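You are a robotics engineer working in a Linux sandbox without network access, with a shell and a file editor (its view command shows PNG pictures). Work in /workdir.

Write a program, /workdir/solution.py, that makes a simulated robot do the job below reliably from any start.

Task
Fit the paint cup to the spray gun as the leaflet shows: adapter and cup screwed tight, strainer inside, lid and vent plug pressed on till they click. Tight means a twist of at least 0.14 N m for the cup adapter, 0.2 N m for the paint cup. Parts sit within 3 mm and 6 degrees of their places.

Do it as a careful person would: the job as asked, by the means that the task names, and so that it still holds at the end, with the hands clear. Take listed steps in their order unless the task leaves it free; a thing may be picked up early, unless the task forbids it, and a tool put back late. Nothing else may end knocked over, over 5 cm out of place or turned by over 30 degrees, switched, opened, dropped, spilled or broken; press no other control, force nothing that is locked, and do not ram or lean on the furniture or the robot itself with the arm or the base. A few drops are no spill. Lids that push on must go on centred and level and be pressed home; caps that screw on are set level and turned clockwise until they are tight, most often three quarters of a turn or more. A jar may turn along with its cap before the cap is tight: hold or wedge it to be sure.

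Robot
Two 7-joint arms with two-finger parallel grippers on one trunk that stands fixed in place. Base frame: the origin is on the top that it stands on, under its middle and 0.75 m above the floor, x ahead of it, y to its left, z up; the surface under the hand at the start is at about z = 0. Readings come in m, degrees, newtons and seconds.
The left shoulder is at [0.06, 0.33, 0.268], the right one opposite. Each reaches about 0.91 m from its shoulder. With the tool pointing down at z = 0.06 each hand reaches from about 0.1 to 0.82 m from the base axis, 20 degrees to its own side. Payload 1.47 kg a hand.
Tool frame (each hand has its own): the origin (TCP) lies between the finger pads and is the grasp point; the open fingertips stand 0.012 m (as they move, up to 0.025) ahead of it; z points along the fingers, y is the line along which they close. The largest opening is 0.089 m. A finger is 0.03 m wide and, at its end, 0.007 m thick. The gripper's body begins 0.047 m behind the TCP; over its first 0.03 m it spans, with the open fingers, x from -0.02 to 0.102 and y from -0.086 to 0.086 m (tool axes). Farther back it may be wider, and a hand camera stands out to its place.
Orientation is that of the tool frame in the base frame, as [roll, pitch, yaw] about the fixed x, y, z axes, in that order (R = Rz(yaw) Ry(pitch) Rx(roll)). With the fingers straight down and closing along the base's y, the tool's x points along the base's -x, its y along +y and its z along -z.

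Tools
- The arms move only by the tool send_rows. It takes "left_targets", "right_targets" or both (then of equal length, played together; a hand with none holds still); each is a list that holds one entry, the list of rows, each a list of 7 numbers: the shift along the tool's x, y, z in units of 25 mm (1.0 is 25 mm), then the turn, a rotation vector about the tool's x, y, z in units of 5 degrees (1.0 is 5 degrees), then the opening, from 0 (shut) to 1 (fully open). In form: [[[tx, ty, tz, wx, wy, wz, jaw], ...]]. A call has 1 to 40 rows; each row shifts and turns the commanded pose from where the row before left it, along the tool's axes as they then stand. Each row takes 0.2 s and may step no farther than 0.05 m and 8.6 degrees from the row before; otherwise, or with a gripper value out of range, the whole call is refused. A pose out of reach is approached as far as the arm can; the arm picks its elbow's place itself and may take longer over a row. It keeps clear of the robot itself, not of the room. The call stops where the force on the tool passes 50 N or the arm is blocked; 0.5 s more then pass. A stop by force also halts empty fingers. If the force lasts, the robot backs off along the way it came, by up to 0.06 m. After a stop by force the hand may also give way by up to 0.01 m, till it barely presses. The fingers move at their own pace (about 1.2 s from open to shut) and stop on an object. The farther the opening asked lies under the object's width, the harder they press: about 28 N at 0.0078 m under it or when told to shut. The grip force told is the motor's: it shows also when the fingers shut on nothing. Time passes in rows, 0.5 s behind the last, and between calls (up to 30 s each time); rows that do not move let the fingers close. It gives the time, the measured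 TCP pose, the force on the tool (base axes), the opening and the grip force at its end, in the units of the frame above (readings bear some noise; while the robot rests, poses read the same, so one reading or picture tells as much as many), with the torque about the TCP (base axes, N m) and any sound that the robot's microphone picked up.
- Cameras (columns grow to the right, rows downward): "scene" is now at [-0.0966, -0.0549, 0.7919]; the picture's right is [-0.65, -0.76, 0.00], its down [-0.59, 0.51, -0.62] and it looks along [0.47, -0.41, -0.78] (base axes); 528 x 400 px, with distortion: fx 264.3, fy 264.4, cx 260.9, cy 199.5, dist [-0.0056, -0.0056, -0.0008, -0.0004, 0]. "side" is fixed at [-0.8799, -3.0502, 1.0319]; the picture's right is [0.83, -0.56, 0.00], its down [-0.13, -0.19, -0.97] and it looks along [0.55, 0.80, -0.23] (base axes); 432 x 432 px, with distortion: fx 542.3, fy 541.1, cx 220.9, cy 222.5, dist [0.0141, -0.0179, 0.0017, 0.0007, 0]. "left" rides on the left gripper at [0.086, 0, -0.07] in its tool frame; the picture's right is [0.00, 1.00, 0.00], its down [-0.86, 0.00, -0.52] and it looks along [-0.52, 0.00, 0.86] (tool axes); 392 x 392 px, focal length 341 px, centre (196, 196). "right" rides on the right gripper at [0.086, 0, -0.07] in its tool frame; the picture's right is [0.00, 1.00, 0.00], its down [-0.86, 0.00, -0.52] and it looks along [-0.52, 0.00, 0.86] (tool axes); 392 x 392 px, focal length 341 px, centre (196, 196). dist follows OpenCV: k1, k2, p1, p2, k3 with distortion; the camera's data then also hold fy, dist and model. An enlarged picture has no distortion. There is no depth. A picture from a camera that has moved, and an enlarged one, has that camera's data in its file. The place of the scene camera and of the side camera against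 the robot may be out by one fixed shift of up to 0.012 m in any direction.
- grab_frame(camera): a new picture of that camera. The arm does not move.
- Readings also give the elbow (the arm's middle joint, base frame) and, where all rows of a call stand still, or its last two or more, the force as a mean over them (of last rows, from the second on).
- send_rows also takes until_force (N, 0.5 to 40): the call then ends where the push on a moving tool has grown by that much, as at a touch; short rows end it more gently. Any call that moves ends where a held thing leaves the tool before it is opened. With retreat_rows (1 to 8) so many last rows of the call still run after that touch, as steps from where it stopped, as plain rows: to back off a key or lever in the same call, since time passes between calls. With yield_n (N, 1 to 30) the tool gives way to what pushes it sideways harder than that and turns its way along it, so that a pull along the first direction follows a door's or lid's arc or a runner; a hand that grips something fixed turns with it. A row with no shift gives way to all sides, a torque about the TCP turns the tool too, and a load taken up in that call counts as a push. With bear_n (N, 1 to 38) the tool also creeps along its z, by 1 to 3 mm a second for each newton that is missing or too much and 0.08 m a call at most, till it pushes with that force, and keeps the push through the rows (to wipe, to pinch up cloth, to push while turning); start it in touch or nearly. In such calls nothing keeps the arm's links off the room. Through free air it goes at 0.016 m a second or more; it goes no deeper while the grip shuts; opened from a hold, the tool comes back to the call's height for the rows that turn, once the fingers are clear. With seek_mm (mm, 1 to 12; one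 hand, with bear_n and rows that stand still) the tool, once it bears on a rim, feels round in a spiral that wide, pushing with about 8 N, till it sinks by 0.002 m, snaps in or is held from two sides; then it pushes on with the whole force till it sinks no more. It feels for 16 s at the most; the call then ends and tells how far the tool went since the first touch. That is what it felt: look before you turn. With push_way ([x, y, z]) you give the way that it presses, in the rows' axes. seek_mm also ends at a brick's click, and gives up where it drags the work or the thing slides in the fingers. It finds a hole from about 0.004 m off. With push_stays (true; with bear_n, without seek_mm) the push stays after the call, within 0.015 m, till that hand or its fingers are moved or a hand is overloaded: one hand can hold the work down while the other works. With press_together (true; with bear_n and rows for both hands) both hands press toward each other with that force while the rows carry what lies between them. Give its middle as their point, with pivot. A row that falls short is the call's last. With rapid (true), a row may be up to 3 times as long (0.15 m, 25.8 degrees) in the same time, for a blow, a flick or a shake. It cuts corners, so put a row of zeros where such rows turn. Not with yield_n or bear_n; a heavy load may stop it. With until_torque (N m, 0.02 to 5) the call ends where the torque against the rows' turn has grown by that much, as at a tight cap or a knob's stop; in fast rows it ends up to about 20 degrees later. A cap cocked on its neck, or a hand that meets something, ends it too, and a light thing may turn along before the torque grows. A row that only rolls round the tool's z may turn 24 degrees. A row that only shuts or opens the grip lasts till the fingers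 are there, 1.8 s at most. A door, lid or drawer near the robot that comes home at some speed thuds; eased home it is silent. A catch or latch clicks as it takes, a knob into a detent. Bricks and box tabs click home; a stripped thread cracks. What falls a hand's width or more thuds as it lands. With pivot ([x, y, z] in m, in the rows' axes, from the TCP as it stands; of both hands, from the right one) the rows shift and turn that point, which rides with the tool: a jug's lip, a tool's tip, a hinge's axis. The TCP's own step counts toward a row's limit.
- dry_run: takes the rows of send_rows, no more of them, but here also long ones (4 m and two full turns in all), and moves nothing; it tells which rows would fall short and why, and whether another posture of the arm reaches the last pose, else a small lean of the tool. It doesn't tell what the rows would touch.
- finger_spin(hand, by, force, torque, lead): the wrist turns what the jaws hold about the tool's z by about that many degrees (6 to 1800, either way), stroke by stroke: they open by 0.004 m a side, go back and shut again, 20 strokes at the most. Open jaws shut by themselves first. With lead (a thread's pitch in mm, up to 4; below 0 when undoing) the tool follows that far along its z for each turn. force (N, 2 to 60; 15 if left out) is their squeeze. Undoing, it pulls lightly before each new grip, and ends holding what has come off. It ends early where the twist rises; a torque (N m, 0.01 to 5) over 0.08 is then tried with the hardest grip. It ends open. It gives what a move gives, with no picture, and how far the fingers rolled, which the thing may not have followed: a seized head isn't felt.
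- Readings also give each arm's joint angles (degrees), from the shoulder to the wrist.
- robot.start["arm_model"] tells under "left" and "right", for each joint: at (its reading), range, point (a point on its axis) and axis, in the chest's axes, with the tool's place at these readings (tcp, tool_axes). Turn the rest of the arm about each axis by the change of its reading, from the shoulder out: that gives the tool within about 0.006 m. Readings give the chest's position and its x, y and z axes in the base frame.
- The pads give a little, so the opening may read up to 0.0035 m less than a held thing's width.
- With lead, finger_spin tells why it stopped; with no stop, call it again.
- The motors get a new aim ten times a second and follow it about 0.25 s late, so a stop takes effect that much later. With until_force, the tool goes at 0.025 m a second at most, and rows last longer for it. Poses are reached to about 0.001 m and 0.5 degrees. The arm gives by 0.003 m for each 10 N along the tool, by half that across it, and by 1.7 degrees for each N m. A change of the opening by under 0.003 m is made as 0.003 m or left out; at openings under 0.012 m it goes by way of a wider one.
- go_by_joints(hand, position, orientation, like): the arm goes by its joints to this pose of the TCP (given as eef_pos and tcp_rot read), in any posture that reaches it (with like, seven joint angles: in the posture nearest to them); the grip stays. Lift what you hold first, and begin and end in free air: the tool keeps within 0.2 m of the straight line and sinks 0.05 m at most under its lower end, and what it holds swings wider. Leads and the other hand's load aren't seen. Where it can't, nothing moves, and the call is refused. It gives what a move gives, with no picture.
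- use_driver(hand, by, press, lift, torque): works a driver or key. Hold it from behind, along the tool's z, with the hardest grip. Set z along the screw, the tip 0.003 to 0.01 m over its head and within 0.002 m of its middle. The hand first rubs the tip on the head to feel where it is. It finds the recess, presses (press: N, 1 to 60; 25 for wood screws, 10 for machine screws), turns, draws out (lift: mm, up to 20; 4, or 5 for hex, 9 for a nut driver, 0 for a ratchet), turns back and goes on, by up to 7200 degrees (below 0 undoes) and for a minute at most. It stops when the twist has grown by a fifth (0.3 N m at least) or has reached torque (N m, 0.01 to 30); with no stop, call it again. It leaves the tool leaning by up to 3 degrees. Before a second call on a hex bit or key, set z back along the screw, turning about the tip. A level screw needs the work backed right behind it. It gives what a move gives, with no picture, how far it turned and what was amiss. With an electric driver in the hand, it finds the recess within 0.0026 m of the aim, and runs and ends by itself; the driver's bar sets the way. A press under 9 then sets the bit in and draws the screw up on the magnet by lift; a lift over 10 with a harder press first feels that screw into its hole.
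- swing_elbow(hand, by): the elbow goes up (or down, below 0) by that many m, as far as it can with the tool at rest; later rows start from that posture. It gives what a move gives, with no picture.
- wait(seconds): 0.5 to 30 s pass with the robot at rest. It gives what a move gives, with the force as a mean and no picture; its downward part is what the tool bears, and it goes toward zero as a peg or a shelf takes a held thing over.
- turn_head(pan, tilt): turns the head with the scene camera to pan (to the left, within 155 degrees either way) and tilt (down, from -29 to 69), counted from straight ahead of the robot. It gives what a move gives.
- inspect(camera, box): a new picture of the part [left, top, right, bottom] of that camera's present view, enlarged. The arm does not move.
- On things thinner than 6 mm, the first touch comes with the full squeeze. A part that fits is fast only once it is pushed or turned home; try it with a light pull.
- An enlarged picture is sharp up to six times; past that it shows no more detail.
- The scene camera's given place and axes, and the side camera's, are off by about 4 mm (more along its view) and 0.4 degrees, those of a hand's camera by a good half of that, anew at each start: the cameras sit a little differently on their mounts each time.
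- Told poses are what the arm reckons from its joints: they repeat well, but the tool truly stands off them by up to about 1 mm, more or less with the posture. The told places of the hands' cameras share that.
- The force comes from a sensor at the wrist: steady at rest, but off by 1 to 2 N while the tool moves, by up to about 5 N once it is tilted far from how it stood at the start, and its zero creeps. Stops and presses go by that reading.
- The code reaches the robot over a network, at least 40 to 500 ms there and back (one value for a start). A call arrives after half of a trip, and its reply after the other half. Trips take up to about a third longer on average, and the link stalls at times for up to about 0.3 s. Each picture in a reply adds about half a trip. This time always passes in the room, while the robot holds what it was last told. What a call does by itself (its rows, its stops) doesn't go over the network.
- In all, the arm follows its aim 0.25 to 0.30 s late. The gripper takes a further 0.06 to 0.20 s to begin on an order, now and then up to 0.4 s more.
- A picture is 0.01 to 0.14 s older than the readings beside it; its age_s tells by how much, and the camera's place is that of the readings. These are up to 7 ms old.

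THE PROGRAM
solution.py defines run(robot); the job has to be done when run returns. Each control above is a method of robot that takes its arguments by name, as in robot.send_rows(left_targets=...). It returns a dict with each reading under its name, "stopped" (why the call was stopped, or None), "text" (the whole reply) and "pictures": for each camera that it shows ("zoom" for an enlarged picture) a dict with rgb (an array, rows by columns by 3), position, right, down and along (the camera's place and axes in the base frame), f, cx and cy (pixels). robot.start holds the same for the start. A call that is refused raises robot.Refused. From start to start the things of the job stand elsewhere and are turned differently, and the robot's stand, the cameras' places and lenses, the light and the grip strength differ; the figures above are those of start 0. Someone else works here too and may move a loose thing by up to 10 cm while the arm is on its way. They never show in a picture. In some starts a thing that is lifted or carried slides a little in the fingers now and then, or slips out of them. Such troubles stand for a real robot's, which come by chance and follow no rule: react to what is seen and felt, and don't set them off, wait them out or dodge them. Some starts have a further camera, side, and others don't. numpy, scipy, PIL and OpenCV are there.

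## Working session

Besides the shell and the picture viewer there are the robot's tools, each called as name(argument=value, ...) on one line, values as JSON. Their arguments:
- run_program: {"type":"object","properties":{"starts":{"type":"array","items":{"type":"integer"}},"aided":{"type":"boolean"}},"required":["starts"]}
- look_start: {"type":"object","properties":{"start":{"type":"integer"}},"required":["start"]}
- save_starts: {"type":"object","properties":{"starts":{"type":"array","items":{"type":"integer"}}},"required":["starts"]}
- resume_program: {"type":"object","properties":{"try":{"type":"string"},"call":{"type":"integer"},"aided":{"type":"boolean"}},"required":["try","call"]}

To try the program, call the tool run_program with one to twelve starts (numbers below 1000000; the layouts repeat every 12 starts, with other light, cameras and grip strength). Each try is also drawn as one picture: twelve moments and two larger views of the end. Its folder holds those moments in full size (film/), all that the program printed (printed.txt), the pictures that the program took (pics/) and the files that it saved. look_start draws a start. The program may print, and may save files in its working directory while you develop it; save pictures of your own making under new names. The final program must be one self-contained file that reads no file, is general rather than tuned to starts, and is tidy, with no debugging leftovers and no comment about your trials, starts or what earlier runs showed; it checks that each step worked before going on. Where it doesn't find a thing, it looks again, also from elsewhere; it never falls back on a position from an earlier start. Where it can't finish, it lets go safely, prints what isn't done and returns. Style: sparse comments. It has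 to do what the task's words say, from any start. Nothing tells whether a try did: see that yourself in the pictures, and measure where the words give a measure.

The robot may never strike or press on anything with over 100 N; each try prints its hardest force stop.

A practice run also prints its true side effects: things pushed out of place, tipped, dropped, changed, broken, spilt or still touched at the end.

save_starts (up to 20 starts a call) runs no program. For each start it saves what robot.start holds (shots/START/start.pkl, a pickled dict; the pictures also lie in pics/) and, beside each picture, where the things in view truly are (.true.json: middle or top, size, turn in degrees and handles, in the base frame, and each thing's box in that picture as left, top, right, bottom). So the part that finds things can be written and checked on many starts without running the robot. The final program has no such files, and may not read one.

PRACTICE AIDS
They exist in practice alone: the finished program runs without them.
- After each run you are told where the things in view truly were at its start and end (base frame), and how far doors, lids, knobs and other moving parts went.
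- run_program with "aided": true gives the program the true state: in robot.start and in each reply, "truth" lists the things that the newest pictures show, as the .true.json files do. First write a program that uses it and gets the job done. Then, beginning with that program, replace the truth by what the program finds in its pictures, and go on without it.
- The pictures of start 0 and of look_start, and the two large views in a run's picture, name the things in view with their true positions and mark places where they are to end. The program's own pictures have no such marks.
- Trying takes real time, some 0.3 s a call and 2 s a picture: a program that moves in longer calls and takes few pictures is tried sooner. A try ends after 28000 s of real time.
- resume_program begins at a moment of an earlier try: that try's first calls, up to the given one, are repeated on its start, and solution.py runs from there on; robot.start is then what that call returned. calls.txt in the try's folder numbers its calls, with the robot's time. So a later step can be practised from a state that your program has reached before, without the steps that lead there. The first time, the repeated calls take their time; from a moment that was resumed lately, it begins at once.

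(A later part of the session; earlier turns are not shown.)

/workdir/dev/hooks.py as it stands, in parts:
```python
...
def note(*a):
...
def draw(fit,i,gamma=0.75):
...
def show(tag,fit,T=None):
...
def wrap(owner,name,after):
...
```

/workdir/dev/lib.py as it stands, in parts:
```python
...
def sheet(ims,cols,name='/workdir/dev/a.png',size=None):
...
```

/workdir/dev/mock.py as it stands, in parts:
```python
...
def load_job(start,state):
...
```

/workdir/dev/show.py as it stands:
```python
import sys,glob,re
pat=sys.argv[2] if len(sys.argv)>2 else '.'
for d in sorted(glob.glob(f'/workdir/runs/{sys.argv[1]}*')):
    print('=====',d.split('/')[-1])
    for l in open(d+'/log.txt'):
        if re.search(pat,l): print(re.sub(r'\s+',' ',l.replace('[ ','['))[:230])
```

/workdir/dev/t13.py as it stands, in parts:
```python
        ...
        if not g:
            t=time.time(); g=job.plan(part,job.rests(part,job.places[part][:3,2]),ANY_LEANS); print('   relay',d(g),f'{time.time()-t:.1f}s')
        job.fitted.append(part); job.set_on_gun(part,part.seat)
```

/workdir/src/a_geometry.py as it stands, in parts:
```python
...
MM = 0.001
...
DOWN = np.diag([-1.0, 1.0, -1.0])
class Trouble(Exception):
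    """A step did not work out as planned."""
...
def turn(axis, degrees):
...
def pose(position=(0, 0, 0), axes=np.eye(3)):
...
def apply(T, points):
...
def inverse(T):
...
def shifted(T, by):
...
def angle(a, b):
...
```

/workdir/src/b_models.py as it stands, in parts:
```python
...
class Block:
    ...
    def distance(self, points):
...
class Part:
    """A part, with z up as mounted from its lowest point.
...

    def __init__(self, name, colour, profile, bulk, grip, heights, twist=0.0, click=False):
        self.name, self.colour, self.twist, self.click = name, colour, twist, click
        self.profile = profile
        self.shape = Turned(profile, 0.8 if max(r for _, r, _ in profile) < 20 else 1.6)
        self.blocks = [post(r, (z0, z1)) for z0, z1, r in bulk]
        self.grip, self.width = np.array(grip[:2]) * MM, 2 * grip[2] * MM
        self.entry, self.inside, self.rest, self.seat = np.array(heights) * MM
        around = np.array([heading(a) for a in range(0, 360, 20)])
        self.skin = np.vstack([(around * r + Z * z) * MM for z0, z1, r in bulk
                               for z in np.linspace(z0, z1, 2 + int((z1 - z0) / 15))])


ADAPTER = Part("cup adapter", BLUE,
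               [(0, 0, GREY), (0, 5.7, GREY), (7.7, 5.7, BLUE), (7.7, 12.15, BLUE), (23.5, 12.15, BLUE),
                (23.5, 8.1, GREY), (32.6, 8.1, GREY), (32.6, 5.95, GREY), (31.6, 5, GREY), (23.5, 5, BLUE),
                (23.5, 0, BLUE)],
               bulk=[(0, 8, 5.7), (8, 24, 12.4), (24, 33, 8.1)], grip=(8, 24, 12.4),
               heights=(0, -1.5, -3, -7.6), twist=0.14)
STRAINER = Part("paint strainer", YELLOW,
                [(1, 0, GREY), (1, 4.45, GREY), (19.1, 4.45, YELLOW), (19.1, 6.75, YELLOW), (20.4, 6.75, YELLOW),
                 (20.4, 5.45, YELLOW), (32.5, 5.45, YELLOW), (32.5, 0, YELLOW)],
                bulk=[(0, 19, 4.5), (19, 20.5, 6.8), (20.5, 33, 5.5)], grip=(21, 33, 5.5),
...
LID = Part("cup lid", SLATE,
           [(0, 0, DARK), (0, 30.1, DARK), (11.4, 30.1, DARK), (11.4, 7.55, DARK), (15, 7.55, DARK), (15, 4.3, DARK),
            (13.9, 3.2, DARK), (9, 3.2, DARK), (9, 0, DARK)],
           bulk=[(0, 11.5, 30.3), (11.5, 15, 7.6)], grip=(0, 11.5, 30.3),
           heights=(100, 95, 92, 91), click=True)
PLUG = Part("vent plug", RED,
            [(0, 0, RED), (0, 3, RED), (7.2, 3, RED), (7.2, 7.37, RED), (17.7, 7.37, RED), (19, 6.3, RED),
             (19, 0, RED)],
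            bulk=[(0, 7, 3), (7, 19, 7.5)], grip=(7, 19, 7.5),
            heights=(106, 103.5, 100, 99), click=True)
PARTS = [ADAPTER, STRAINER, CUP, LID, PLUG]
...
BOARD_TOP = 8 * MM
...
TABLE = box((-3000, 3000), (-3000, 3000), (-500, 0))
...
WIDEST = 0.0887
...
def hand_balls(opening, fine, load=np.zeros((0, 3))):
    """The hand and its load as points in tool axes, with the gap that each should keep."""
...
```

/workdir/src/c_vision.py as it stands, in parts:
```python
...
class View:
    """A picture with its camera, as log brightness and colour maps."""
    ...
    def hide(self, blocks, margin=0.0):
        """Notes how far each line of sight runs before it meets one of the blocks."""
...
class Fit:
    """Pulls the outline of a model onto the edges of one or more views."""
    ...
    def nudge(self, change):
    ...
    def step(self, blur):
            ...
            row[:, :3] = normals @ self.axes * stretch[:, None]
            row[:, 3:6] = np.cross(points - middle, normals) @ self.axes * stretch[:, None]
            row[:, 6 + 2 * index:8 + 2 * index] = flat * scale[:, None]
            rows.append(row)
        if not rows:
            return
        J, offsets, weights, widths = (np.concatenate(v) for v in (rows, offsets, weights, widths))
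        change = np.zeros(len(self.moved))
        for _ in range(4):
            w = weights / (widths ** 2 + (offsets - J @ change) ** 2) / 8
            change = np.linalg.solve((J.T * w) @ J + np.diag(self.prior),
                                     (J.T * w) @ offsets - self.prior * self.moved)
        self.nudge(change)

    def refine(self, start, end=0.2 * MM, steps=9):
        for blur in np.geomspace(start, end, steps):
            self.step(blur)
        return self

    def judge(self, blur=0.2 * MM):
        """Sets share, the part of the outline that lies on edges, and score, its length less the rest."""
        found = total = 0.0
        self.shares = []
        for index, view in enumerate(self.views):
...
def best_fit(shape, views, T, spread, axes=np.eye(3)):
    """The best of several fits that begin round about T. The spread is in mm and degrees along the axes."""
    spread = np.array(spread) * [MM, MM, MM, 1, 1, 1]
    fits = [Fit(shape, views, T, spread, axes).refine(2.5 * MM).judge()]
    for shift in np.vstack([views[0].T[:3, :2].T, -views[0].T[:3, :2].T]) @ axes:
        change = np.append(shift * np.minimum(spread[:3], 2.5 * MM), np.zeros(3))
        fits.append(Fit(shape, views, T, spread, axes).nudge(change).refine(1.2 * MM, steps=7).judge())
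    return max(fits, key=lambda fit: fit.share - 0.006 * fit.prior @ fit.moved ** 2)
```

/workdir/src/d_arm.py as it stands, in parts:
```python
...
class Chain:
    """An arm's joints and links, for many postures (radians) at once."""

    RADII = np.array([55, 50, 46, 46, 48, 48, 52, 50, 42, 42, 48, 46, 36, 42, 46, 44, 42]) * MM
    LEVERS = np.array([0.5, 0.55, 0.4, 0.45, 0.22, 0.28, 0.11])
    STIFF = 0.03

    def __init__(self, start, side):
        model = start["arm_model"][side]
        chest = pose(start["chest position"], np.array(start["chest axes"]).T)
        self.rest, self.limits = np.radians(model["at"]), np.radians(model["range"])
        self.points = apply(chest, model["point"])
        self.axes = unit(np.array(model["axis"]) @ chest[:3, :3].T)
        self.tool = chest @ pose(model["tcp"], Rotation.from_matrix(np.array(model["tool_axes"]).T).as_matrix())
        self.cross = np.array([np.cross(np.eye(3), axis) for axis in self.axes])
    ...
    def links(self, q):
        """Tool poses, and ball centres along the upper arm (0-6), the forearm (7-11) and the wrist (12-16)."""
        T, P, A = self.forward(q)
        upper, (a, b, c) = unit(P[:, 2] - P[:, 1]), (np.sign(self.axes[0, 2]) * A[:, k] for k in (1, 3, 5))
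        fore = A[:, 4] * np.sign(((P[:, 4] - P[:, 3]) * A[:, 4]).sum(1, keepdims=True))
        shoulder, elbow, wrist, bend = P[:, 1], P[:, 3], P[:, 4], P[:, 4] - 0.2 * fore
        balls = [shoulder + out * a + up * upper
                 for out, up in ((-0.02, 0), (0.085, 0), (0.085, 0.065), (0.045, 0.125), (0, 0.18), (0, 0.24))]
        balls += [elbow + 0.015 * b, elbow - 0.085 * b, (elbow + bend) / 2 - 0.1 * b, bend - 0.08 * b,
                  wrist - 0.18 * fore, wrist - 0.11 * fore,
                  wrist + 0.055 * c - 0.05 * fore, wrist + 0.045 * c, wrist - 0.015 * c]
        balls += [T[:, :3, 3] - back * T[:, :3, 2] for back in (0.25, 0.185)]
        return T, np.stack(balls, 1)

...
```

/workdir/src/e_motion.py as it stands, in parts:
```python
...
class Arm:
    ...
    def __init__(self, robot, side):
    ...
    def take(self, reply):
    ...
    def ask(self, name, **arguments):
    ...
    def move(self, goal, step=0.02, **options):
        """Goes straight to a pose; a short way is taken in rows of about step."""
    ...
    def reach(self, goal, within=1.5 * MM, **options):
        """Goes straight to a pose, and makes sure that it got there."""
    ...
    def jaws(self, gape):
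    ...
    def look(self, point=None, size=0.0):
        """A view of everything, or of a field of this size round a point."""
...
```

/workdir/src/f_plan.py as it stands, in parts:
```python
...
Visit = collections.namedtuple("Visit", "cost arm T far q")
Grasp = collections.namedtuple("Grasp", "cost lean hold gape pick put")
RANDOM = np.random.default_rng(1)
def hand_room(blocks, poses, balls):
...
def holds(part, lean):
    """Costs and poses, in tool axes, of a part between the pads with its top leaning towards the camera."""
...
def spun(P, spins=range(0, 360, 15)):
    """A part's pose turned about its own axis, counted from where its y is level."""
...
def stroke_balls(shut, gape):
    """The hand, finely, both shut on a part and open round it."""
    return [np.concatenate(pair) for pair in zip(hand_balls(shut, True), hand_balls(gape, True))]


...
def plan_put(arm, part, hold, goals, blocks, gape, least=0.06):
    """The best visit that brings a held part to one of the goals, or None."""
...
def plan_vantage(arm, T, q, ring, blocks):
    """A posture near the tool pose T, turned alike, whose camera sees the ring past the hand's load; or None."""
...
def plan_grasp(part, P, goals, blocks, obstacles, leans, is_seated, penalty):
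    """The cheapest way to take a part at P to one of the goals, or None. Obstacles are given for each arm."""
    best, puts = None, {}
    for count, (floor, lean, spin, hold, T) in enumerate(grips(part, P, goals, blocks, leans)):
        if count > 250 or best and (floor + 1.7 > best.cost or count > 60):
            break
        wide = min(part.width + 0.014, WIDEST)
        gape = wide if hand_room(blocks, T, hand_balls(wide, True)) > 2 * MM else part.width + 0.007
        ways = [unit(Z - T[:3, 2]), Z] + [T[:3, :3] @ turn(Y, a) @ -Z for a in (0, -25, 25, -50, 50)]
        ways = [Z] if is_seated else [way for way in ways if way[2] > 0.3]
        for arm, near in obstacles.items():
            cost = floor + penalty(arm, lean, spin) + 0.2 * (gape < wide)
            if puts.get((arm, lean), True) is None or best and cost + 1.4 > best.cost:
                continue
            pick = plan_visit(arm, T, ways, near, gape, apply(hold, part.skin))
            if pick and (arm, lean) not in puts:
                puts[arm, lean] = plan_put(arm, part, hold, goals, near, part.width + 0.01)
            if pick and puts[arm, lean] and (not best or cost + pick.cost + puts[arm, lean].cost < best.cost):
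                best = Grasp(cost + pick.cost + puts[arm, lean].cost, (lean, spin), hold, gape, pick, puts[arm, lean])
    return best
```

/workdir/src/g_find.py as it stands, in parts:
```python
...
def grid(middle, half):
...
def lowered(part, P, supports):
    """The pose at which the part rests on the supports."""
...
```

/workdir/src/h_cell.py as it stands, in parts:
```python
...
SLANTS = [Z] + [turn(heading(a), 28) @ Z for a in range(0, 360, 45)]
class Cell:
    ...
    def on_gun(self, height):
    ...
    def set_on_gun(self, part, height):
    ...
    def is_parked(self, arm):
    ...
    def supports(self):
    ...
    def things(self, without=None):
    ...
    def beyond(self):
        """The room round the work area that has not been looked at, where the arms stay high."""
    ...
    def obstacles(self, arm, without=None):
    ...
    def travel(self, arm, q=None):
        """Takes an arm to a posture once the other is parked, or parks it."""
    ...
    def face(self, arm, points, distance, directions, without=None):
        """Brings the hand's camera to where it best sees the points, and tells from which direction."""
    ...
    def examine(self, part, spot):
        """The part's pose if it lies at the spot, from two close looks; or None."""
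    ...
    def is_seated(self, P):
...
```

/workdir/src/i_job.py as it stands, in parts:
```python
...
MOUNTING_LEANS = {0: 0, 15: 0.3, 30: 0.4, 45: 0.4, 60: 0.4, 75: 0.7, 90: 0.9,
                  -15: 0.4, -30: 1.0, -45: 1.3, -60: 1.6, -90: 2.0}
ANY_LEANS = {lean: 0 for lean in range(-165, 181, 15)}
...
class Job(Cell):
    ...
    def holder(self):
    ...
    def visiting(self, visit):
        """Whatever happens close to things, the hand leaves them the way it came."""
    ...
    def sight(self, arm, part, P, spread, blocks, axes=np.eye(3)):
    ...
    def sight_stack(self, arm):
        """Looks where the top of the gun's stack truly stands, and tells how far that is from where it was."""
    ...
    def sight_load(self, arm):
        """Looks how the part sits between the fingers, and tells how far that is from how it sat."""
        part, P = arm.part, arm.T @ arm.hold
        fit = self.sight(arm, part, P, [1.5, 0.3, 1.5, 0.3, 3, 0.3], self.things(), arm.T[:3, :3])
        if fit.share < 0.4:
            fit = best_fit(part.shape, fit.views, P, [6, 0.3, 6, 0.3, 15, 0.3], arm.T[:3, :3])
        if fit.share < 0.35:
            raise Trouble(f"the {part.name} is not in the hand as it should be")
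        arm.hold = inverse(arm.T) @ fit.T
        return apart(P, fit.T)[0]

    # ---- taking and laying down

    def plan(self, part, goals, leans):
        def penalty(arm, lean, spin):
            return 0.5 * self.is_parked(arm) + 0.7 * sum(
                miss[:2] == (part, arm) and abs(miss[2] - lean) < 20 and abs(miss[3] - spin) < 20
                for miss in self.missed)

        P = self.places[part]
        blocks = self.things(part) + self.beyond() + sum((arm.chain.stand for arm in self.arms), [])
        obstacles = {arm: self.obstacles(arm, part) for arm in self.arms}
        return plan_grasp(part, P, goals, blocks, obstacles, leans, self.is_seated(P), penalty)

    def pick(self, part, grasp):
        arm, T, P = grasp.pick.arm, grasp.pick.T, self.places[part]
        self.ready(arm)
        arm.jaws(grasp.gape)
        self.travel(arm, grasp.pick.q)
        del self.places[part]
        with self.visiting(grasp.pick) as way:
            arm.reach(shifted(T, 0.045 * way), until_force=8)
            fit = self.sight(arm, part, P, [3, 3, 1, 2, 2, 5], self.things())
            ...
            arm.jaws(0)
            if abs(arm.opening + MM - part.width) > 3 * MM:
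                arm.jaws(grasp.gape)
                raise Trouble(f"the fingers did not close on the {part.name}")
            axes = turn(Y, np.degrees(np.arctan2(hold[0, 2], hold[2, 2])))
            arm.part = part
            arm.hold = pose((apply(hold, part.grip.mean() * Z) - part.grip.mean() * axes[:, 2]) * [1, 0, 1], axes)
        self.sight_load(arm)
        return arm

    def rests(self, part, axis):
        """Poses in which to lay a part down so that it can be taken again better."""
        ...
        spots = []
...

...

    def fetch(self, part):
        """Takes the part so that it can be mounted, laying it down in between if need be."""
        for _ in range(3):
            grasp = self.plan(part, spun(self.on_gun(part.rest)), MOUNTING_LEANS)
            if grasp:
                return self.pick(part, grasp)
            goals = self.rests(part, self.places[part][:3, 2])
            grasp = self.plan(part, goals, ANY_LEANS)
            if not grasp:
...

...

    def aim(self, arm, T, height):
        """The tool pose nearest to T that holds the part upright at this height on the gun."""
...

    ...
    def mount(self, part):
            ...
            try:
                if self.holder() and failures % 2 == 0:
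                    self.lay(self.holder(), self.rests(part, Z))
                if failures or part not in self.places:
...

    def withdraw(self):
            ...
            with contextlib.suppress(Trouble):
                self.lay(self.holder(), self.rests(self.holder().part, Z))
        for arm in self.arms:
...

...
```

```bash
cd /workdir && python - <<'E'
def sub(f,a,b):
    s=open(f).read(); assert s.count(a)==1,(f,a,s.count(a)); open(f,'w').write(s.replace(a,b))
sub('src/c_vision.py','''    return max(fits, key=lambda fit: fit.share - 0.006 * fit.prior @ fit.moved ** 2)
''','''    return max(fits, key=lambda fit: fit.share - 0.006 * fit.prior @ fit.moved ** 2)


def slid_fit(shape, view, T, axes):
    """The best fit of a shape that may have slid and turned between two pads, which face along the y of axes."""
    across = view.T[:3, 1] @ axes * [1, 0, 1]
    fits = [Fit(shape, [view], T, [8 * MM, 0.3 * MM, 8 * MM, 0.3, 12, 0.3], axes)
            .nudge(np.array([*across * slide * MM, 0, np.radians(tilt), 0])).refine(2 * MM, steps=7).judge()
            for slide in range(-20, 21, 4) for tilt in (-15, 0, 15)]
    return max(fits, key=lambda fit: fit.score)
''')
sub('src/i_job.py','''        fit = self.sight(arm, part, P, [1.5, 0.3, 1.5, 0.3, 3, 0.3], self.things(), arm.T[:3, :3])
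        if fit.share < 0.4:
            fit = best_fit(part.shape, fit.views, P, [6, 0.3, 6, 0.3, 15, 0.3], arm.T[:3, :3])
        if fit.share < 0.35:
''','''        fit = self.sight(arm, part, P, [1.5, 0.3, 1.5, 0.3, 3, 0.3], self.things(), arm.T[:3, :3])
        if fit.length < part.width:
            return 0.0
        if fit.share < 0.55:
            view = arm.look(apply(P, part.shape.middle), max(part.shape.height, part.width) + 0.05)
            found = slid_fit(part.shape, view.hide(self.things()), P, arm.T[:3, :3])
            if found.share > fit.share + 0.04:
                fit = self.sight(arm, part, found.T, [3, 0.3, 3, 0.3, 4, 0.3], self.things(), arm.T[:3, :3])
        if fit.share < 0.35:
''')
s=open('src/i_job.py').read()
a=s.index('    def rests(self'); b=s.index('    def fetch(self')
s=s[:a]+'''    def rests(self, part, tilts):
        """Poses, at these tilts, in which to lay a part down on free places of the board."""
        points = apply(self.board, grid(np.zeros(3), 0.12)[::8, ::8].reshape(-1, 3) * [1.1, 0.5, 0])
        tall = [block for block in self.things(part) if block is not TABLE and block.T[2, 3] > BOARD_TOP]
        tall += [block for arm in self.arms for block in arm.chain.stand]
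        free = np.min([block.distance(points + z * Z) for block in tall for z in (0.005, 0.1)], 0)
        poses = []
        for _ in range(2):
            spot = points[free.argmax()]
            free[np.linalg.norm(points - spot, axis=1) < 0.09] = -1
            for tilt, yaw, spin in itertools.product(tilts, range(0, 360, 30), (0, 180)):
                axes = turn(Z, yaw) @ turn(Y, tilt) @ turn(Z, spin)
                poses.append(lowered(part, pose(spot + 0.07 * Z - axes @ part.shape.middle, axes), self.supports()))
        return np.array(poses)

    def lay(self, arm, goals=None):
        """Lays the held part down at one of the goals, or else as flat as the hold allows."""
        part, blocks = arm.part, self.obstacles(arm)
        tilts = ([0], [15, 30], [45, 60, 90, 180]) if part is LID else ([90], [60, 75, 105], [0, 30, 120, 150])
        for goals in itertools.chain([] if goals is None else [goals], (self.rests(part, some) for some in tilts)):
            put = plan_put(arm, part, arm.hold, goals, blocks, part.width + 0.01)
            if put:
                break
        else:
            raise Trouble(f"there is no place to lay the {part.name} down")
        self.travel(arm, put.q)
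        with self.visiting(put):
            arm.reach(shifted(put.T, 0.025 * Z), until_force=6)
            arm.move(shifted(put.T, -0.006 * Z), step=0.002, until_force=3)
            arm.part, self.places[part] = None, arm.T @ arm.hold
            arm.jaws(part.width + 0.01)

'''+s[b:]
open('src/i_job.py','w').write(s)
sub('src/i_job.py','''            goals = self.rests(part, self.places[part][:3, 2])
''','''            if part is LID and self.places[part][2, 2] < -0.5:
                goals = spun(self.on_gun(LID.entry + LID.grip[1]) @ pose(axes=DOWN))
            else:
                goals = self.rests(part, [0 if part is LID else 90])
''')
s=open('src/i_job.py').read()
s=s.replace("self.lay(self.holder(), self.rests(part, Z))","self.lay(self.holder())").replace("self.lay(self.holder(), self.rests(self.holder().part, Z))","self.lay(self.holder())")
a=s.index('        for _ in range(3):\n            blocks, lift'); b=s.index('    def aim(self')
s=s[:a]+'''        for _ in range(5):
            blocks, lift = self.obstacles(arm), part.entry - part.rest + 0.02
            put = plan_put(arm, part, arm.hold, spun(self.on_gun(part.rest)), blocks, part.width + 0.01, lift + 0.03)
            if not put:
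                self.lay(arm)
                raise Trouble(f"the {part.name} cannot be brought to its place as it was held")
            self.travel(arm, put.q)
            if self.sight_load(arm) > 4 * MM:
                continue
            points = apply(self.on_gun(shape.height), ring)
            vantage = plan_vantage(arm, shifted(put.T, lift * Z), put.q, points, blocks)
            if vantage is None:
                self.face(arm, points, 0.27, SLANTS[1:], self.fitted[-1] if self.fitted else None)
            else:
                self.travel(arm, vantage)
            moved = self.sight_stack(arm)
            if vantage is None:
                self.travel(arm, put.q)
            if max(moved, self.sight_load(arm)) < 4 * MM:
                return put
        raise Trouble(f"the gun and the {part.name} do not stay where they are")

'''+s[b:]
s=s.replace("-15: 0.4, -30: 1.0, -45: 1.3, -60: 1.6, -90: 2.0}","-15: 0.5, -30: 1.2, -45: 1.6, -60: 2.0, -90: 2.5}")
open('src/i_job.py','w').write(s)
E
cat >> dev/hooks.py <<'E'
wrap(G,'slid_fit',lambda r,a,t:(show('slid',r),note(f'   {t:.1f}s')))
E
sed -i 's/job.rests(part,job.places\[part\]\[:3,2\])/job.rests(part,[0 if part is LID else 90])/' dev/t13.py
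cat > dev/t16.py <<'E'
exec(open('/workdir/dev/lib.py').read())
def load(f):
    d=pickle.load(open(f,'rb')); vs=[]
    for pic,T,w,front in d['views']:
        v=View(pic,T,w); v.front=cv2.resize(front.astype('f4'),tuple(v.size),interpolation=cv2.INTER_NEAREST); vs.append(v)
    return d,vs
ims=[]
for n in (9,12,15):
    d,vs=load(f'runs/019_start0/data/f{n:02d}.pkl'); t=time.time()
    f=slid_fit(ADAPTER.shape,vs[0],d['T'],d['axes']); print(f.share,apply(f.T,ADAPTER.shape.middle)*1000,angle(f.T[:3,2],Z),d['truth']['cup adapter']['centre'],time.time()-t); ims.append(draw(f,0))
sheet(ims,3)
E
python dev/t16.py; python dev/t13.py 019
```

```text
0.6285095221754056 [ 272.35 -277.2   209.45] 2.2903465950043738 [0.272, -0.277, 0.209] 0.7152554988861084
0.6501359236287501 [ 271.99 -277.79  203.6 ] 1.955239840642603 [0.272, -0.277, 0.203] 0.7123429775238037
0.6350391991726388 [ 272.27 -277.87  204.07] 2.2714698515831113 [0.273, -0.278, 0.204] 0.7137033939361572
== runs/019_start0
adapter 90 4.10 left lean 90 spin 170 hold [-13.2    0.    20.39] gape 32 pick 0.47 tilt 10 [ 90.  18. -15. 120.  11.  33.  73.] put 1.07 0.6s
trainer 0 2.58 right lean 0 spin 250 hold [-0.    0.   47.39] gape 25 pick 0.54 tilt 0 [ 85. -44. -59. 153. -42.  61. -11.] put 1.13 1.6s
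int cup 0 1.68 right lean 0 spin 250 hold [-0.    0.   78.11] gape 70 pick 0.66 tilt 0 [ 13. -50. -37. 164. -31.  63. -68.] put 0.40 0.2s
cup lid 0 3.89 right lean 0 spin 10 hold [-0.    0.   23.96] gape 75 pick 0.93 tilt 0 [  60.   48. -119.  161. -131.  -59. -111.] put 1.23 2.3s
nt plug 1 3.48 left lean 15 spin 60 hold [-14.56   0.    35.04] gape 29 pick 0.63 tilt 16 [ 89.  11. -12. 100.   4.  54.  -2.] put 1.18 5.6s
== runs/019_start1
adapter 90 2.90 right lean 75 spin 180 hold [-9.85  0.   22.54] gape 39 pick 0.35 tilt 15 [107. -45. -75. 157. -39.  49. 107.] put 0.98 0.4s
trainer 0 2.94 left lean -15 spin 320 hold [ 6.99  0.   48.47] gape 25 pick 0.32 tilt 15 [  98.   26.  -23.  108.    1.   36. -142.] put 1.08 1.8s
int cup 0 1.49 right lean 0 spin 250 hold [-0.    0.   84.11] gape 70 pick 0.46 tilt 0 [ 29. -49. -45. 159. -37.  65. -57.] put 0.37 0.2s
cup lid 11 3.51 right lean 30 spin 180 hold [-11.28   0.    19.19] gape 75 pick 0.97 tilt 19 [  82.   45. -113.  160. -147.  -44. -119.] put 1.14 3.3s
nt plug 90 None 0.3s
   relay None 0.9s
== runs/019_start10
adapter 180 None 0.1s
   relay 4.61 right lean 150 spin 10 hold [-13.6    0.     8.54] gape 39 pick 0.48 tilt 30 [151. -24. -26. 163. -32.  67. -21.] put 2.68 4.3s
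trainer 83 4.51 right lean 90 spin 180 hold [-38.2    0.    20.39] gape 18 pick 0.78 tilt 7 [ 43.   8.  44. 138. -10.  30.   5.] put 1.36 1.3s
int cup 90 2.21 right lean 60 spin 180 hold [-32.56   0.    31.61] gape 70 pick 0.67 tilt 30 [ 14. -23. -12. 149.   0.  83.  10.] put 0.45 0.2s
cup lid 13 5.39 left lean -30 spin 0 hold [11.27  0.   17.19] gape 75 pick 1.55 tilt 17 [121.  23. -34. 122.  36.  25. 144.] put 1.16 1.9s
nt plug 90 None 0.1s
   relay None 0.2s
== runs/019_start4
adapter 90 3.24 right lean 90 spin 180 hold [-27.2    0.    16.39] gape 39 pick 0.52 tilt 0 [ 99. -56. -66. 161. -57.  65. -47.] put 0.82 0.4s
trainer 0 2.40 right lean 0 spin 330 hold [-0.    0.   47.39] gape 25 pick 0.70 tilt 0 [ 123.   49. -119.  159. -132.  -61.   -6.] put 1.00 3.1s
int cup 90 2.07 right lean 60 spin 180 hold [-66.16   0.    49.61] gape 70 pick 0.37 tilt 30 [ -9.  -6. -38. 145.  15.  66.  27.] put 0.54 0.2s
cup lid 0 4.84 right lean 30 spin 290 hold [-14.08   0.    23.19] gape 75 pick 0.48 tilt 30 [ -13.   11.  -38.  147. -161.  -55.    2.] put 1.13 8.0s
nt plug 90 None 0.4s
   relay 5.37 left lean 90 spin 190 hold [-1.8   0.   22.48] gape 22 pick 0.70 tilt 10 [  63.   24.   14.   88.   -1.   60. -117.] put 2.26 2.3s
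```

```bash
cd /workdir && cat > dev/t14.py <<'E'
exec(open('/workdir/dev/mock.py').read())
for n,f in ((1,sorted(glob.glob('runs/019_start1/s*.pkl'),key=lambda s:int(s.split('/s')[-1][:-4]))[0]),(10,'runs/019_start10/s103.pkl'),(4,'runs/019_start4/s490.pkl')):
  job=load_job(n,f)
  for p in PARTS[:4]:
    if p not in job.fitted: job.fitted.append(p)
    job.set_on_gun(p,p.seat)
  part=PLUG;P=job.places[part]
  print('==',n,'plug',P[:3,3]*1000,P[:3,2],'board frame',(inverse(job.board)@P)[:3,3]*1000,(inverse(job.board)@P)[:3,2],'gun frame',(inverse(job.gun)@P)[:3,3]*1000,(inverse(job.gun)@P)[:3,2])
  blocks = job.things(part) + job.beyond() + sum((arm.chain.stand for arm in job.arms), [])
  bb=stroke_balls(part.width,part.width+.007)
  for lean in range(-150,181,15):
    c,H=holds(part,lean)
    if not len(c): continue
    for spin in (0,180):
        T=spun(P,[spin])[0]@np.linalg.inv(H)
        if T[0,2,2]>-.3: continue
        g=hand_room(blocks,T,bb); k=g.argmax()
        worst=min(range(len(blocks)),key=lambda i:hand_room([blocks[i]],T[k],bb))
        print(lean,spin,'best gap',round(g[k]*1000,1),'hold',H[k][:3,3]*1000,'block',worst,blocks[worst].T[:3,3]*1000,blocks[worst].half*1000)
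E
python dev/t14.py
```

```text
== 1 plug [ 225.42 -294.29   15.42] [-0.74 -0.68 -0.  ] board frame [  9.71 -42.03   7.33] [ 0.72 -0.7   0.  ] gun frame [  33.74  -72.53 -160.58] [ 0.71 -0.7  -0.  ]
-150 0 best gap -33.1 hold [20.5   0.    7.22] block 0 [   0.    0. -250.] [3000. 3000.  250.]
-135 0 best gap -15.1 hold [23.19  0.    7.29] block 12 [ 296.61 -323.56   78.  ] [21.5 12.  58. ]
-120 0 best gap -11.8 hold [25.26  0.    1.98] block 15 [ 296.88 -318.07  154.  ] [34. 12. 19.]
-105 0 best gap -11.3 hold [18.16  0.    7.11] block 15 [ 296.88 -318.07  154.  ] [34. 12. 19.]
-90 0 best gap -3.9 hold [27.    0.   14.48] block 6 [ 267.92 -286.89   -6.91] [155.  90.  15.]
-75 0 best gap -1.9 hold [18.16  0.   25.84] block 14 [ 298.59 -283.11  149.  ] [48.  12.5 14. ]
-60 0 best gap -7.4 hold [-2.74  0.   16.98] block 36 [  60.  -329.8  100. ] [  0.   0. 100.]
-45 0 best gap -16.9 hold [-4.81  0.   21.67] block 36 [  60.  -329.8  100. ] [  0.   0. 100.]
-30 0 best gap -17.2 hold [12.1   0.   17.74] block 36 [  60.  -329.8  100. ] [  0.   0. 100.]
30 180 best gap -33.1 hold [ 7.5   0.   29.74] block 0 [   0.    0. -250.] [3000. 3000.  250.]
45 180 best gap -16.9 hold [ 4.81  0.   21.67] block 36 [  60.  -329.8  100. ] [  0.   0. 100.]
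60 180 best gap -7.4 hold [ 2.74  0.   16.98] block 36 [  60.  -329.8  100. ] [  0.   0. 100.]
75 180 best gap 1.5 hold [-6.96  0.   25.84] block 6 [ 267.92 -286.89   -6.91] [155.  90.  15.]
90 180 best gap 4.1 hold [-24.2    0.    22.48] block 6 [ 267.92 -286.89   -6.91] [155.  90.  15.]
105 180 best gap -11.3 hold [-18.16   0.     7.11] block 15 [ 296.88 -318.07  154.  ] [34. 12. 19.]
120 180 best gap -11.8 hold [-25.26   0.     1.98] block 15 [ 296.88 -318.07  154.  ] [34. 12. 19.]
135 180 best gap -15.0 hold [-20.39   0.    -0.71] block 12 [ 296.61 -323.56   78.  ] [21.5 12.  58. ]
150 180 best gap -14.0 hold [-0.9   0.   11.22] block 12 [ 296.61 -323.56   78.  ] [21.5 12.  58. ]
== 10 plug [108.18 -38.16  15.27] [-0.74  0.68  0.  ] board frame [-31.78 -40.72   7.32] [-0.67 -0.74  0.  ] gun frame [  -6.72  -71.64 -160.73] [-0.67 -0.74  0.  ]
-150 0 best gap -33.2 hold [20.5   0.    7.22] block 0 [   0.    0. -250.] [3000. 3000.  250.]
-135 0 best gap -14.5 hold [20.39  0.   11.29] block 12 [ 179.7  -104.51   78.  ] [21.5 12.  58. ]
-120 0 best gap -14.9 hold [25.26  0.    7.98] block 12 [ 179.7  -104.51   78.  ] [21.5 12.  58. ]
-105 0 best gap -14.8 hold [18.16  0.   17.11] block 12 [ 179.7  -104.51   78.  ] [21.5 12.  58. ]
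-90 0 best gap -11.7 hold [27.    0.    8.48] block 12 [ 179.7  -104.51   78.  ] [21.5 12.  58. ]
-75 0 best gap -12.7 hold [20.96  0.   25.84] block 3 [-18.5   0.   95.5] [91.5 27.  12.5]
-60 0 best gap -18.7 hold [-2.74  0.    4.98] block 4 [-80.   0. 415.] [  0.     0.   312.93]
-45 0 best gap -21.1 hold [-4.81  0.   25.67] block 2 [ 0.  0. 70.] [40. 40. 20.]
-30 0 best gap -25.0 hold [-1.9   0.   35.74] block 1 [ 0.   0.  27.5] [54.  54.  27.5]
30 180 best gap -33.2 hold [ 7.5   0.   29.74] block 0 [   0.    0. -250.] [3000. 3000.  250.]
45 180 best gap -22.9 hold [-14.79   0.    31.67] block 2 [ 0.  0. 70.] [40. 40. 20.]
60 180 best gap -19.2 hold [ 2.74  0.   22.98] block 4 [-80.   0. 415.] [  0.     0.   312.93]
75 180 best gap -13.3 hold [-26.56   0.    25.84] block 2 [ 0.  0. 70.] [40. 40. 20.]
90 180 best gap -10.2 hold [-18.6    0.    22.48] block 3 [-18.5   0.   95.5] [91.5 27.  12.5]
105 180 best gap -10.2 hold [-20.96   0.     7.11] block 14 [179.77 -64.01 149.  ] [48.  12.5 14. ]
120 180 best gap -13.4 hold [-25.26   0.     9.98] block 12 [ 179.7  -104.51   78.  ] [21.5 12.  58. ]
135 180 best gap -13.9 hold [-20.39   0.    -6.71] block 12 [ 179.7  -104.51   78.  ] [21.5 12.  58. ]
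150 180 best gap -13.9 hold [-17.7    0.   -12.78] block 12 [ 179.7  -104.51   78.  ] [21.5 12.  58. ]
== 4 plug [ 205.69 -314.56   15.49] [-0.97  0.22  0.  ] board frame [ 13.22 -61.72   7.32] [-0.22 -0.98 -0.  ] gun frame [  60.6  -122.01 -160.51] [-0.07 -1.   -0.  ]
-150 0 best gap -33.0 hold [20.5   0.    7.22] block 0 [   0.    0. -250.] [3000. 3000.  250.]
-135 0 best gap -14.5 hold [20.39  0.    9.29] block 12 [ 326.41 -332.27   78.  ] [21.5 12.  58. ]
-120 0 best gap -13.5 hold [22.46  0.    3.98] block 12 [ 326.41 -332.27   78.  ] [21.5 12.  58. ]
-105 0 best gap -6.6 hold [26.56  0.    9.11] block 12 [ 326.41 -332.27   78.  ] [21.5 12.  58. ]
-90 0 best gap 4.1 hold [13.    0.   22.48] block 6 [ 267.45 -301.56   -6.83] [155.  90.  15.]
-75 0 best gap 1.8 hold [-1.44  0.   23.84] block 6 [ 267.45 -301.56   -6.83] [155.  90.  15.]
-60 0 best gap -24.3 hold [-2.74  0.    4.98] block 36 [  60.13 -329.98  100.  ] [  0.   0. 100.]
-45 0 best gap -44.4 hold [-2.01  0.    7.67] block 36 [  60.13 -329.98  100.  ] [  0.   0. 100.]
-30 0 best gap -45.6 hold [14.9   0.   23.74] block 36 [  60.13 -329.98  100.  ] [  0.   0. 100.]
30 180 best gap -45.7 hold [-0.9   0.   31.74] block 36 [  60.13 -329.98  100.  ] [  0.   0. 100.]
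45 180 best gap -44.4 hold [2.01 0.   7.67] block 36 [  60.13 -329.98  100.  ] [  0.   0. 100.]
60 180 best gap -24.3 hold [2.74 0.   4.98] block 36 [  60.13 -329.98  100.  ] [  0.   0. 100.]
75 180 best gap -20.2 hold [1.44 0.   1.84] block 36 [  60.13 -329.98  100.  ] [  0.   0. 100.]
90 180 best gap -10.6 hold [1.   0.   8.48] block 36 [  60.13 -329.98  100.  ] [  0.   0. 100.]
105 180 best gap -0.7 hold [-9.76  0.   19.11] block 6 [ 267.45 -301.56   -6.83] [155.  90.  15.]
120 180 best gap 0.3 hold [-22.46   0.    13.98] block 6 [ 267.45 -301.56   -6.83] [155.  90.  15.]
135 180 best gap -10.6 hold [-23.19   0.   -10.71] block 12 [ 326.41 -332.27   78.  ] [21.5 12.  58. ]
150 180 best gap -12.7 hold [-12.1    0.   -12.78] block 12 [ 326.41 -332.27   78.  ] [21.5 12.  58. ]
```

```bash
cd /workdir; python dev/show.py 019_start1 'stopped|slipped|heard' | head -12 | cut -c1-220; grep -n "def call" -A 12 src/e_motion.py | head -30; grep -n "def fetch" -A 24 src/i_job.py
```

```text
===== 019_start1
[91 95s] send_rows stopped: stopped in row 2 (right hand): the held thing left the tool; the commanded pose is now the measured one 
[91 95s] reach TROUBLE the cup adapter slipped out of the hand 
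[91 95s] pick TROUBLE the cup adapter slipped out of the hand 
[91 95s] fetch TROUBLE the cup adapter slipped out of the hand 
===== 019_start10
28:    def call(self, name, **arguments):
29-        reply = self.ask(name, **arguments)
30-        self.take(reply)
31-        self.settled = name == "wait"
32-        self.clicks += any(sound in str(reply.get("heard")) for sound in ("snap", "click"))
33-        if self.part and self.opening < self.part.width - 5 * MM:
34-            part, self.part = self.part, None
35-            raise Trouble(f"the {part.name} slipped out of the hand")
36-        return reply
37-
38-    def settle(self):
39-        if not self.settled:
40-            self.call("wait", seconds=0.6)
147:    def fetch(self, part):
148-        """Takes the part so that it can be mounted, laying it down in between if need be."""
149-        for _ in range(3):
150-            grasp = self.plan(part, spun(self.on_gun(part.rest)), MOUNTING_LEANS)
151-            if grasp:
152-                return self.pick(part, grasp)
153-            if part is LID and self.places[part][2, 2] < -0.5:
154-                goals = spun(self.on_gun(LID.entry + LID.grip[1]) @ pose(axes=DOWN))
155-            else:
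156-                goals = self.rests(part, [0 if part is LID else 90])
157-            grasp = self.plan(part, goals, ANY_LEANS)
158-            if not grasp:
159-                break
160-            self.lay(self.pick(part, grasp), goals)
161-            P = self.places[part]
162-            if P[2, 3] < 0.1:
163-                P = self.examine(part, apply(P, part.grip.mean() * Z))
164-            if P is None:
165-                raise Trouble(f"the {part.name} has rolled away")
166-            self.places[part] = P
167-        raise Trouble(f"the {part.name} cannot be taken where it lies")
168-
169-    # ---- mounting
170-
171-    def bring(self, arm):
```

```bash
cd /workdir && grep -c "as_stub" src/*.py; python - <<'E'
def sub(f,a,b):
    s=open(f).read(); assert s.count(a)==1,(f,a,s.count(a)); open(f,'w').write(s.replace(a,b))
sub('src/b_models.py','''    def __init__(self, name, colour, profile, bulk, grip, heights, twist=0.0, click=False):
        self.name, self.colour, self.twist, self.click = name, colour, twist, click
        self.profile = profile
''','''    def __init__(self, name, colour, profile, bulk, grip, heights=(0, 0, 0, 0), twist=0.0, click=False, kind=None):
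        self.name, self.colour, self.twist, self.click = name, colour, twist, click
        self.profile, self.kind = profile, kind or self
''')
sub('src/b_models.py','''                               for z in np.linspace(z0, z1, 2 + int((z1 - z0) / 15))])
''','''                               for z in np.linspace(z0, z1, 2 + int((z1 - z0) / 15))])
        self.lies_flat = self.kind is not self or self.shape.height < self.width / 2

    def as_stub(self, P):
        """An upright cylinder round the part as it lies, to be taken from any side; and its pose."""
        points = apply(P, self.shape.rings[:, :3]) / MM
        (x, y), r = cv2.minEnclosingCircle(np.float32(points[:, :2]))
        top = np.ptp(points[:, 2])
        profile = [(z, radius, self.colour) for z, radius in ((0, 0), (0, r), (top, r), (top, 0))]
        stub = Part(self.name, self.colour, profile, [(0, top, r)], (0.2 * top, 0.8 * top, r), kind=self)
        return stub, pose(np.array([x, y, points[:, 2].min()]) * MM)
''')
sub('src/e_motion.py','''        if self.part and self.opening < self.part.width - 5 * MM:
            part, self.part = self.part, None
            raise Trouble(f"the {part.name} slipped out of the hand")
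''','''        if self.part and (self.opening < 2 * MM or "left the tool" in (reply["stopped"] or "")):
            self.take(self.ask("wait", seconds=1.5))
            if self.opening < 2 * MM:
                part, self.part = self.part, None
                raise Trouble(f"the {part.name} slipped out of the hand")
''')
sub('src/f_plan.py','''Grasp = collections.namedtuple("Grasp", "cost lean hold gape pick put")''','''Grasp = collections.namedtuple("Grasp", "cost load lean hold gape pick goals")''')
sub('src/f_plan.py','''    """The hand, finely, both shut on a part and open round it."""
    return [np.concatenate(pair) for pair in zip(hand_balls(shut, True), hand_balls(gape, True))]
''','''    """The wrist and the hand, finely, both shut on a part and open round it."""
    wrist = np.outer(Chain.BEHIND, -Z), Chain.RADII[-2:] + 7 * MM
    return [np.concatenate(rows) for rows in zip(hand_balls(shut, True), hand_balls(gape, True), wrist)]
''')
sub('src/d_arm.py','''    STIFF = 0.03
''','''    BEHIND, STIFF = (0.25, 0.185), 0.03
''')
sub('src/d_arm.py','for back in (0.25, 0.185)]','for back in self.BEHIND]')
sub('src/f_plan.py','''Grasp(cost + pick.cost + puts[arm, lean].cost, (lean, spin), hold, gape, pick, puts[arm, lean])''','''Grasp(cost + pick.cost + puts[arm, lean].cost, part, (lean, spin), hold, gape, pick, goals)''')
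sub('src/i_job.py','''    def plan(self, part, goals, leans):
        def penalty(arm, lean, spin):
            return 0.5 * self.is_parked(arm) + 0.7 * sum(
                miss[:2] == (part, arm) and abs(miss[2] - lean) < 20 and abs(miss[3] - spin) < 20
                for miss in self.missed)

        P = self.places[part]
        blocks = self.things(part) + self.beyond() + sum((arm.chain.stand for arm in self.arms), [])
        obstacles = {arm: self.obstacles(arm, part) for arm in self.arms}
        return plan_grasp(part, P, goals, blocks, obstacles, leans, self.is_seated(P), penalty)
''','''    def plan(self, load, P, goals, leans):
        def penalty(arm, lean, spin):
            return 0.5 * self.is_parked(arm) + 0.7 * sum(
                miss[:2] == (part, arm) and abs(miss[2] - lean) < 20 and abs(miss[3] - spin) < 20
                for miss in self.missed)

        part = load.kind
        blocks = self.things(part) + self.beyond() + sum((arm.chain.stand for arm in self.arms), [])
        obstacles = {arm: self.obstacles(arm, part) for arm in self.arms}
        return plan_grasp(load, P, goals, blocks, obstacles, leans, self.is_seated(self.places[part]), penalty)

    def plan_relay(self, part):
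        """A way to move the part to where it can be taken better, or None."""
        P = self.places[part]
        if part is LID and P[2, 2] < -0.5:
            grasp = self.plan(part, P, spun(self.on_gun(LID.entry + LID.grip[1]) @ pose(axes=DOWN)), ANY_LEANS)
            if grasp:
                return grasp
        for load, Q in ((part, P), part.as_stub(P)):
            if load.width < WIDEST - 0.007:
                grasp = self.plan(load, Q, self.rests(load, [0 if load.lies_flat else 90]), ANY_LEANS)
                if grasp:
                    return grasp
        return None
''')
sub('src/i_job.py','''            if abs(arm.opening + MM - part.width) > 3 * MM:
                arm.jaws(grasp.gape)
                raise Trouble(f"the fingers did not close on the {part.name}")
            axes = turn(Y, np.degrees(np.arctan2(hold[0, 2], hold[2, 2])))
            arm.part = part
            arm.hold = pose((apply(hold, part.grip.mean() * Z) - part.grip.mean() * axes[:, 2]) * [1, 0, 1], axes)
        self.sight_load(arm)
        return arm
''','''            if not part.width - 4 * MM < arm.opening < grasp.load.width + 2 * MM:
                arm.jaws(grasp.gape)
                raise Trouble(f"the fingers did not close on the {part.name}")
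            axes = turn(Y, np.degrees(np.arctan2(hold[0, 2], hold[2, 2])))
            hold = pose((apply(hold, part.grip.mean() * Z) - part.grip.mean() * axes[:, 2]) * [1, 0, 1], axes)
            arm.part, arm.hold = grasp.load, hold if grasp.load is part else grasp.hold
        if arm.part is part:
            self.sight_load(arm)
        return arm
''')
sub('src/i_job.py','''for block in self.things(part) if block is not TABLE''','''for block in self.things(part.kind) if block is not TABLE''')
sub('src/i_job.py','''[45, 60, 90, 180]) if part is LID else''','''[45, 60, 90, 180]) if part.lies_flat else''')
sub('src/i_job.py','''            arm.part, self.places[part] = None, arm.T @ arm.hold
            arm.jaws(part.width + 0.01)
''','''            arm.part, P = None, arm.T @ arm.hold
            self.places[part.kind] = P if part.kind is part else P @ pose(-part.kind.shape.middle)
            arm.jaws(part.width + 0.01)
        return apply(P, part.grip.mean() * Z)
''')
sub('src/i_job.py','''as flat as the hold allows."""''','''as flat as the hold allows. Tells where."""''')
s=open('src/i_job.py').read()
a=s.index('        for _ in range(3):\n            grasp = self.plan(part, spun'); b=s.index('    # ---- mounting')
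s=s[:a]+'''        for _ in range(4):
            grasp = self.plan(part, self.places[part], spun(self.on_gun(part.rest)), MOUNTING_LEANS)
            if grasp:
                return self.pick(part, grasp)
            grasp = self.plan_relay(part)
            if not grasp:
                break
            spot = self.lay(self.pick(part, grasp), grasp.goals)
            P = self.examine(part, spot) if spot[2] < 0.1 else self.places[part]
            if P is None:
                raise Trouble(f"the {part.name} has rolled away")
            self.places[part] = P
        raise Trouble(f"the {part.name} cannot be taken where it lies")

'''+s[b:]
s=s.replace("if self.holder() and failures % 2 == 0:","if self.holder() and (failures % 2 == 0 or self.holder().part is not part):")
open('src/i_job.py','w').write(s)
sub('dev/hooks.py',''' put {r.put.cost:.2f} z{r.put.T[:3,2]}\'''',''' stub {r.load.kind is not r.load}\'''')
E
cat > dev/t13.py <<'E'
exec(open('/workdir/dev/mock.py').read())
def d(r): return r and f'{r.cost:.2f} {r.pick.arm.side} {"STUB " if r.load.kind is not r.load else ""}lean {r.lean[0]} spin {r.lean[1]} hold {r.hold[:3,3]*1000} gape {r.gape*1000:.0f} pick {r.pick.cost:.2f} tilt {angle(r.pick.T[:3,2],-Z):.0f} {np.degrees(r.pick.q).round()}'
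for f in sys.argv[1:]:
  for run in sorted(glob.glob(f'runs/{f}*')):
    n=int(run.split('start')[1]); st=sorted(glob.glob(run+'/s*.pkl'),key=lambda s:int(s.split('/s')[-1][:-4]))[0]
    job=load_job(n,st); print('==',run)
    for part in PARTS:
        if part not in job.places: print('missing',part.name); continue
        for k in range(3):
            t=time.time(); g=job.plan(part,job.places[part],spun(job.on_gun(part.rest)),MOUNTING_LEANS); print(part.name[-7:],round(angle(job.places[part][:3,2],Z)),d(g),f'{time.time()-t:.1f}s')
            if g: break
            t=time.time(); g=job.plan_relay(part); print('   relay',d(g),f'{time.time()-t:.1f}s')
            if not g: break
            P=job.places.pop(part); put=plan_put(g.pick.arm,g.load,g.hold,g.goals,job.obstacles(g.pick.arm),g.load.width+.01)
            job.places[part]=put.T@inverse(g.pick.T)@P; print('   to',(inverse(job.board)@job.places[part])[:3,3]*1000)
        job.fitted.append(part); job.set_on_gun(part,part.seat)
E
python dev/t13.py 019
```

```text
src/a_geometry.py:0
src/b_models.py:0
src/c_vision.py:0
src/d_arm.py:0
src/e_motion.py:0
src/f_plan.py:0
src/g_find.py:0
src/h_cell.py:0
src/i_job.py:0
== runs/019_start0
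adapter 90 4.10 left lean 90 spin 170 hold [-13.2    0.    20.39] gape 32 pick 0.47 tilt 10 [ 90.  18. -15. 120.  11.  33.  73.] 0.8s
trainer 0 2.58 right lean 0 spin 250 hold [-0.    0.   47.39] gape 25 pick 0.54 tilt 0 [ 85. -44. -59. 153. -42.  61. -11.] 1.9s
int cup 0 1.68 right lean 0 spin 250 hold [-0.    0.   78.11] gape 70 pick 0.66 tilt 0 [ 13. -50. -37. 164. -31.  63. -68.] 0.3s
cup lid 0 3.89 right lean 0 spin 10 hold [-0.    0.   23.96] gape 75 pick 0.93 tilt 0 [  60.   48. -119.  161. -131.  -59. -111.] 2.6s
nt plug 1 3.40 left lean 15 spin 60 hold [-14.56   0.    35.04] gape 29 pick 0.63 tilt 16 [123.  16. -50. 100.  17.  55. -11.] 6.6s
== runs/019_start1
adapter 90 3.07 right lean 75 spin 180 hold [-9.85  0.   22.54] gape 39 pick 0.45 tilt 15 [110. -52. -77. 156. -46.  54. 113.] 0.7s
trainer 0 2.91 left lean -15 spin 320 hold [ 6.99  0.   48.47] gape 25 pick 0.32 tilt 15 [  85.   25.   -8.  108.  -10.   36. -135.] 2.0s
int cup 0 1.47 right lean 0 spin 250 hold [-0.    0.   84.11] gape 70 pick 0.49 tilt 0 [ 22. -45. -40. 160. -31.  61. -62.] 0.3s
cup lid 11 3.58 right lean 30 spin 0 hold [-14.08   0.    19.19] gape 75 pick 0.54 tilt 41 [ -57.   21.  -34.  147. -144.  -60.   -1.] 4.5s
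nt plug 90 None 0.4s
   relay 3.34 right STUB lean 45 spin 120 hold [-19.21   0.    27.68] gape 35 pick 0.37 tilt 45 [ 82.  14.  -1. 156. 147. -53.  -9.] 13.0s
   to [129.45 -69.99   7.37]
nt plug 90 7.55 right lean -90 spin 10 hold [24.2   0.   22.48] gape 22 pick 1.31 tilt 10 [   5.    3.  -50.  146. -162.  -38.  -43.] 1.1s
== runs/019_start10
adapter 180 None 0.1s
   relay 4.90 right lean 150 spin 10 hold [-13.6    0.     8.54] gape 39 pick 0.50 tilt 30 [135. -22.  -9. 163. -26.  64. -26.] 5.1s
   to [110.02 -16.3   12.14]
adapter 90 4.60 left lean 90 spin 190 hold [-16.     0.    20.39] gape 39 pick 1.54 tilt 10 [106.  21. -30.  94.   8.  77.  74.] 0.7s
trainer 83 4.41 right lean 90 spin 180 hold [-38.2    0.    20.39] gape 18 pick 0.68 tilt 7 [ 36.   9.  51. 137. -13.  31.   7.] 1.5s
int cup 90 2.42 right lean 60 spin 180 hold [-32.56   0.    31.61] gape 70 pick 0.69 tilt 30 [ 69. -49. -61. 148. -25.  91.  41.] 0.3s
cup lid 13 4.70 left lean -30 spin 0 hold [11.27  0.   17.19] gape 75 pick 0.84 tilt 17 [105.  20. -17. 124.  22.  21. 154.] 0.5s
nt plug 90 None 0.1s
   relay None 0.8s
== runs/019_start4
adapter 90 3.33 left lean 90 spin 180 hold [-27.2    0.    16.39] gape 39 pick 0.42 tilt 0 [  34.   27.   36.  110.  -20.   49. -153.] 0.7s
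trainer 0 2.34 right lean 0 spin 80 hold [-0.    0.   47.39] gape 25 pick 0.63 tilt 0 [122. -55. -62. 160. 128. -66.  22.] 3.9s
int cup 90 1.88 right lean 60 spin 180 hold [-66.16   0.    49.61] gape 70 pick 0.37 tilt 30 [-11.  -6. -36. 145.  15.  66.  27.] 0.3s
cup lid 0 4.89 right lean -15 spin 120 hold [12.69  0.   23.76] gape 75 pick 0.99 tilt 15 [ 64. -65. -69. 163. 133. -68. -78.] 8.1s
nt plug 90 None 0.4s
   relay 5.21 left lean 90 spin 190 hold [-1.8   0.   22.48] gape 22 pick 0.70 tilt 10 [  64.   24.   13.   88.   -1.   60. -117.] 1.7s
   to [ 13.77 -55.26   7.36]
nt plug 90 5.57 left lean 90 spin 180 hold [-24.2    0.    20.48] gape 29 pick 2.22 tilt 0 [ 43.  57.  57.  72. -46.  75. -22.] 0.9s
```

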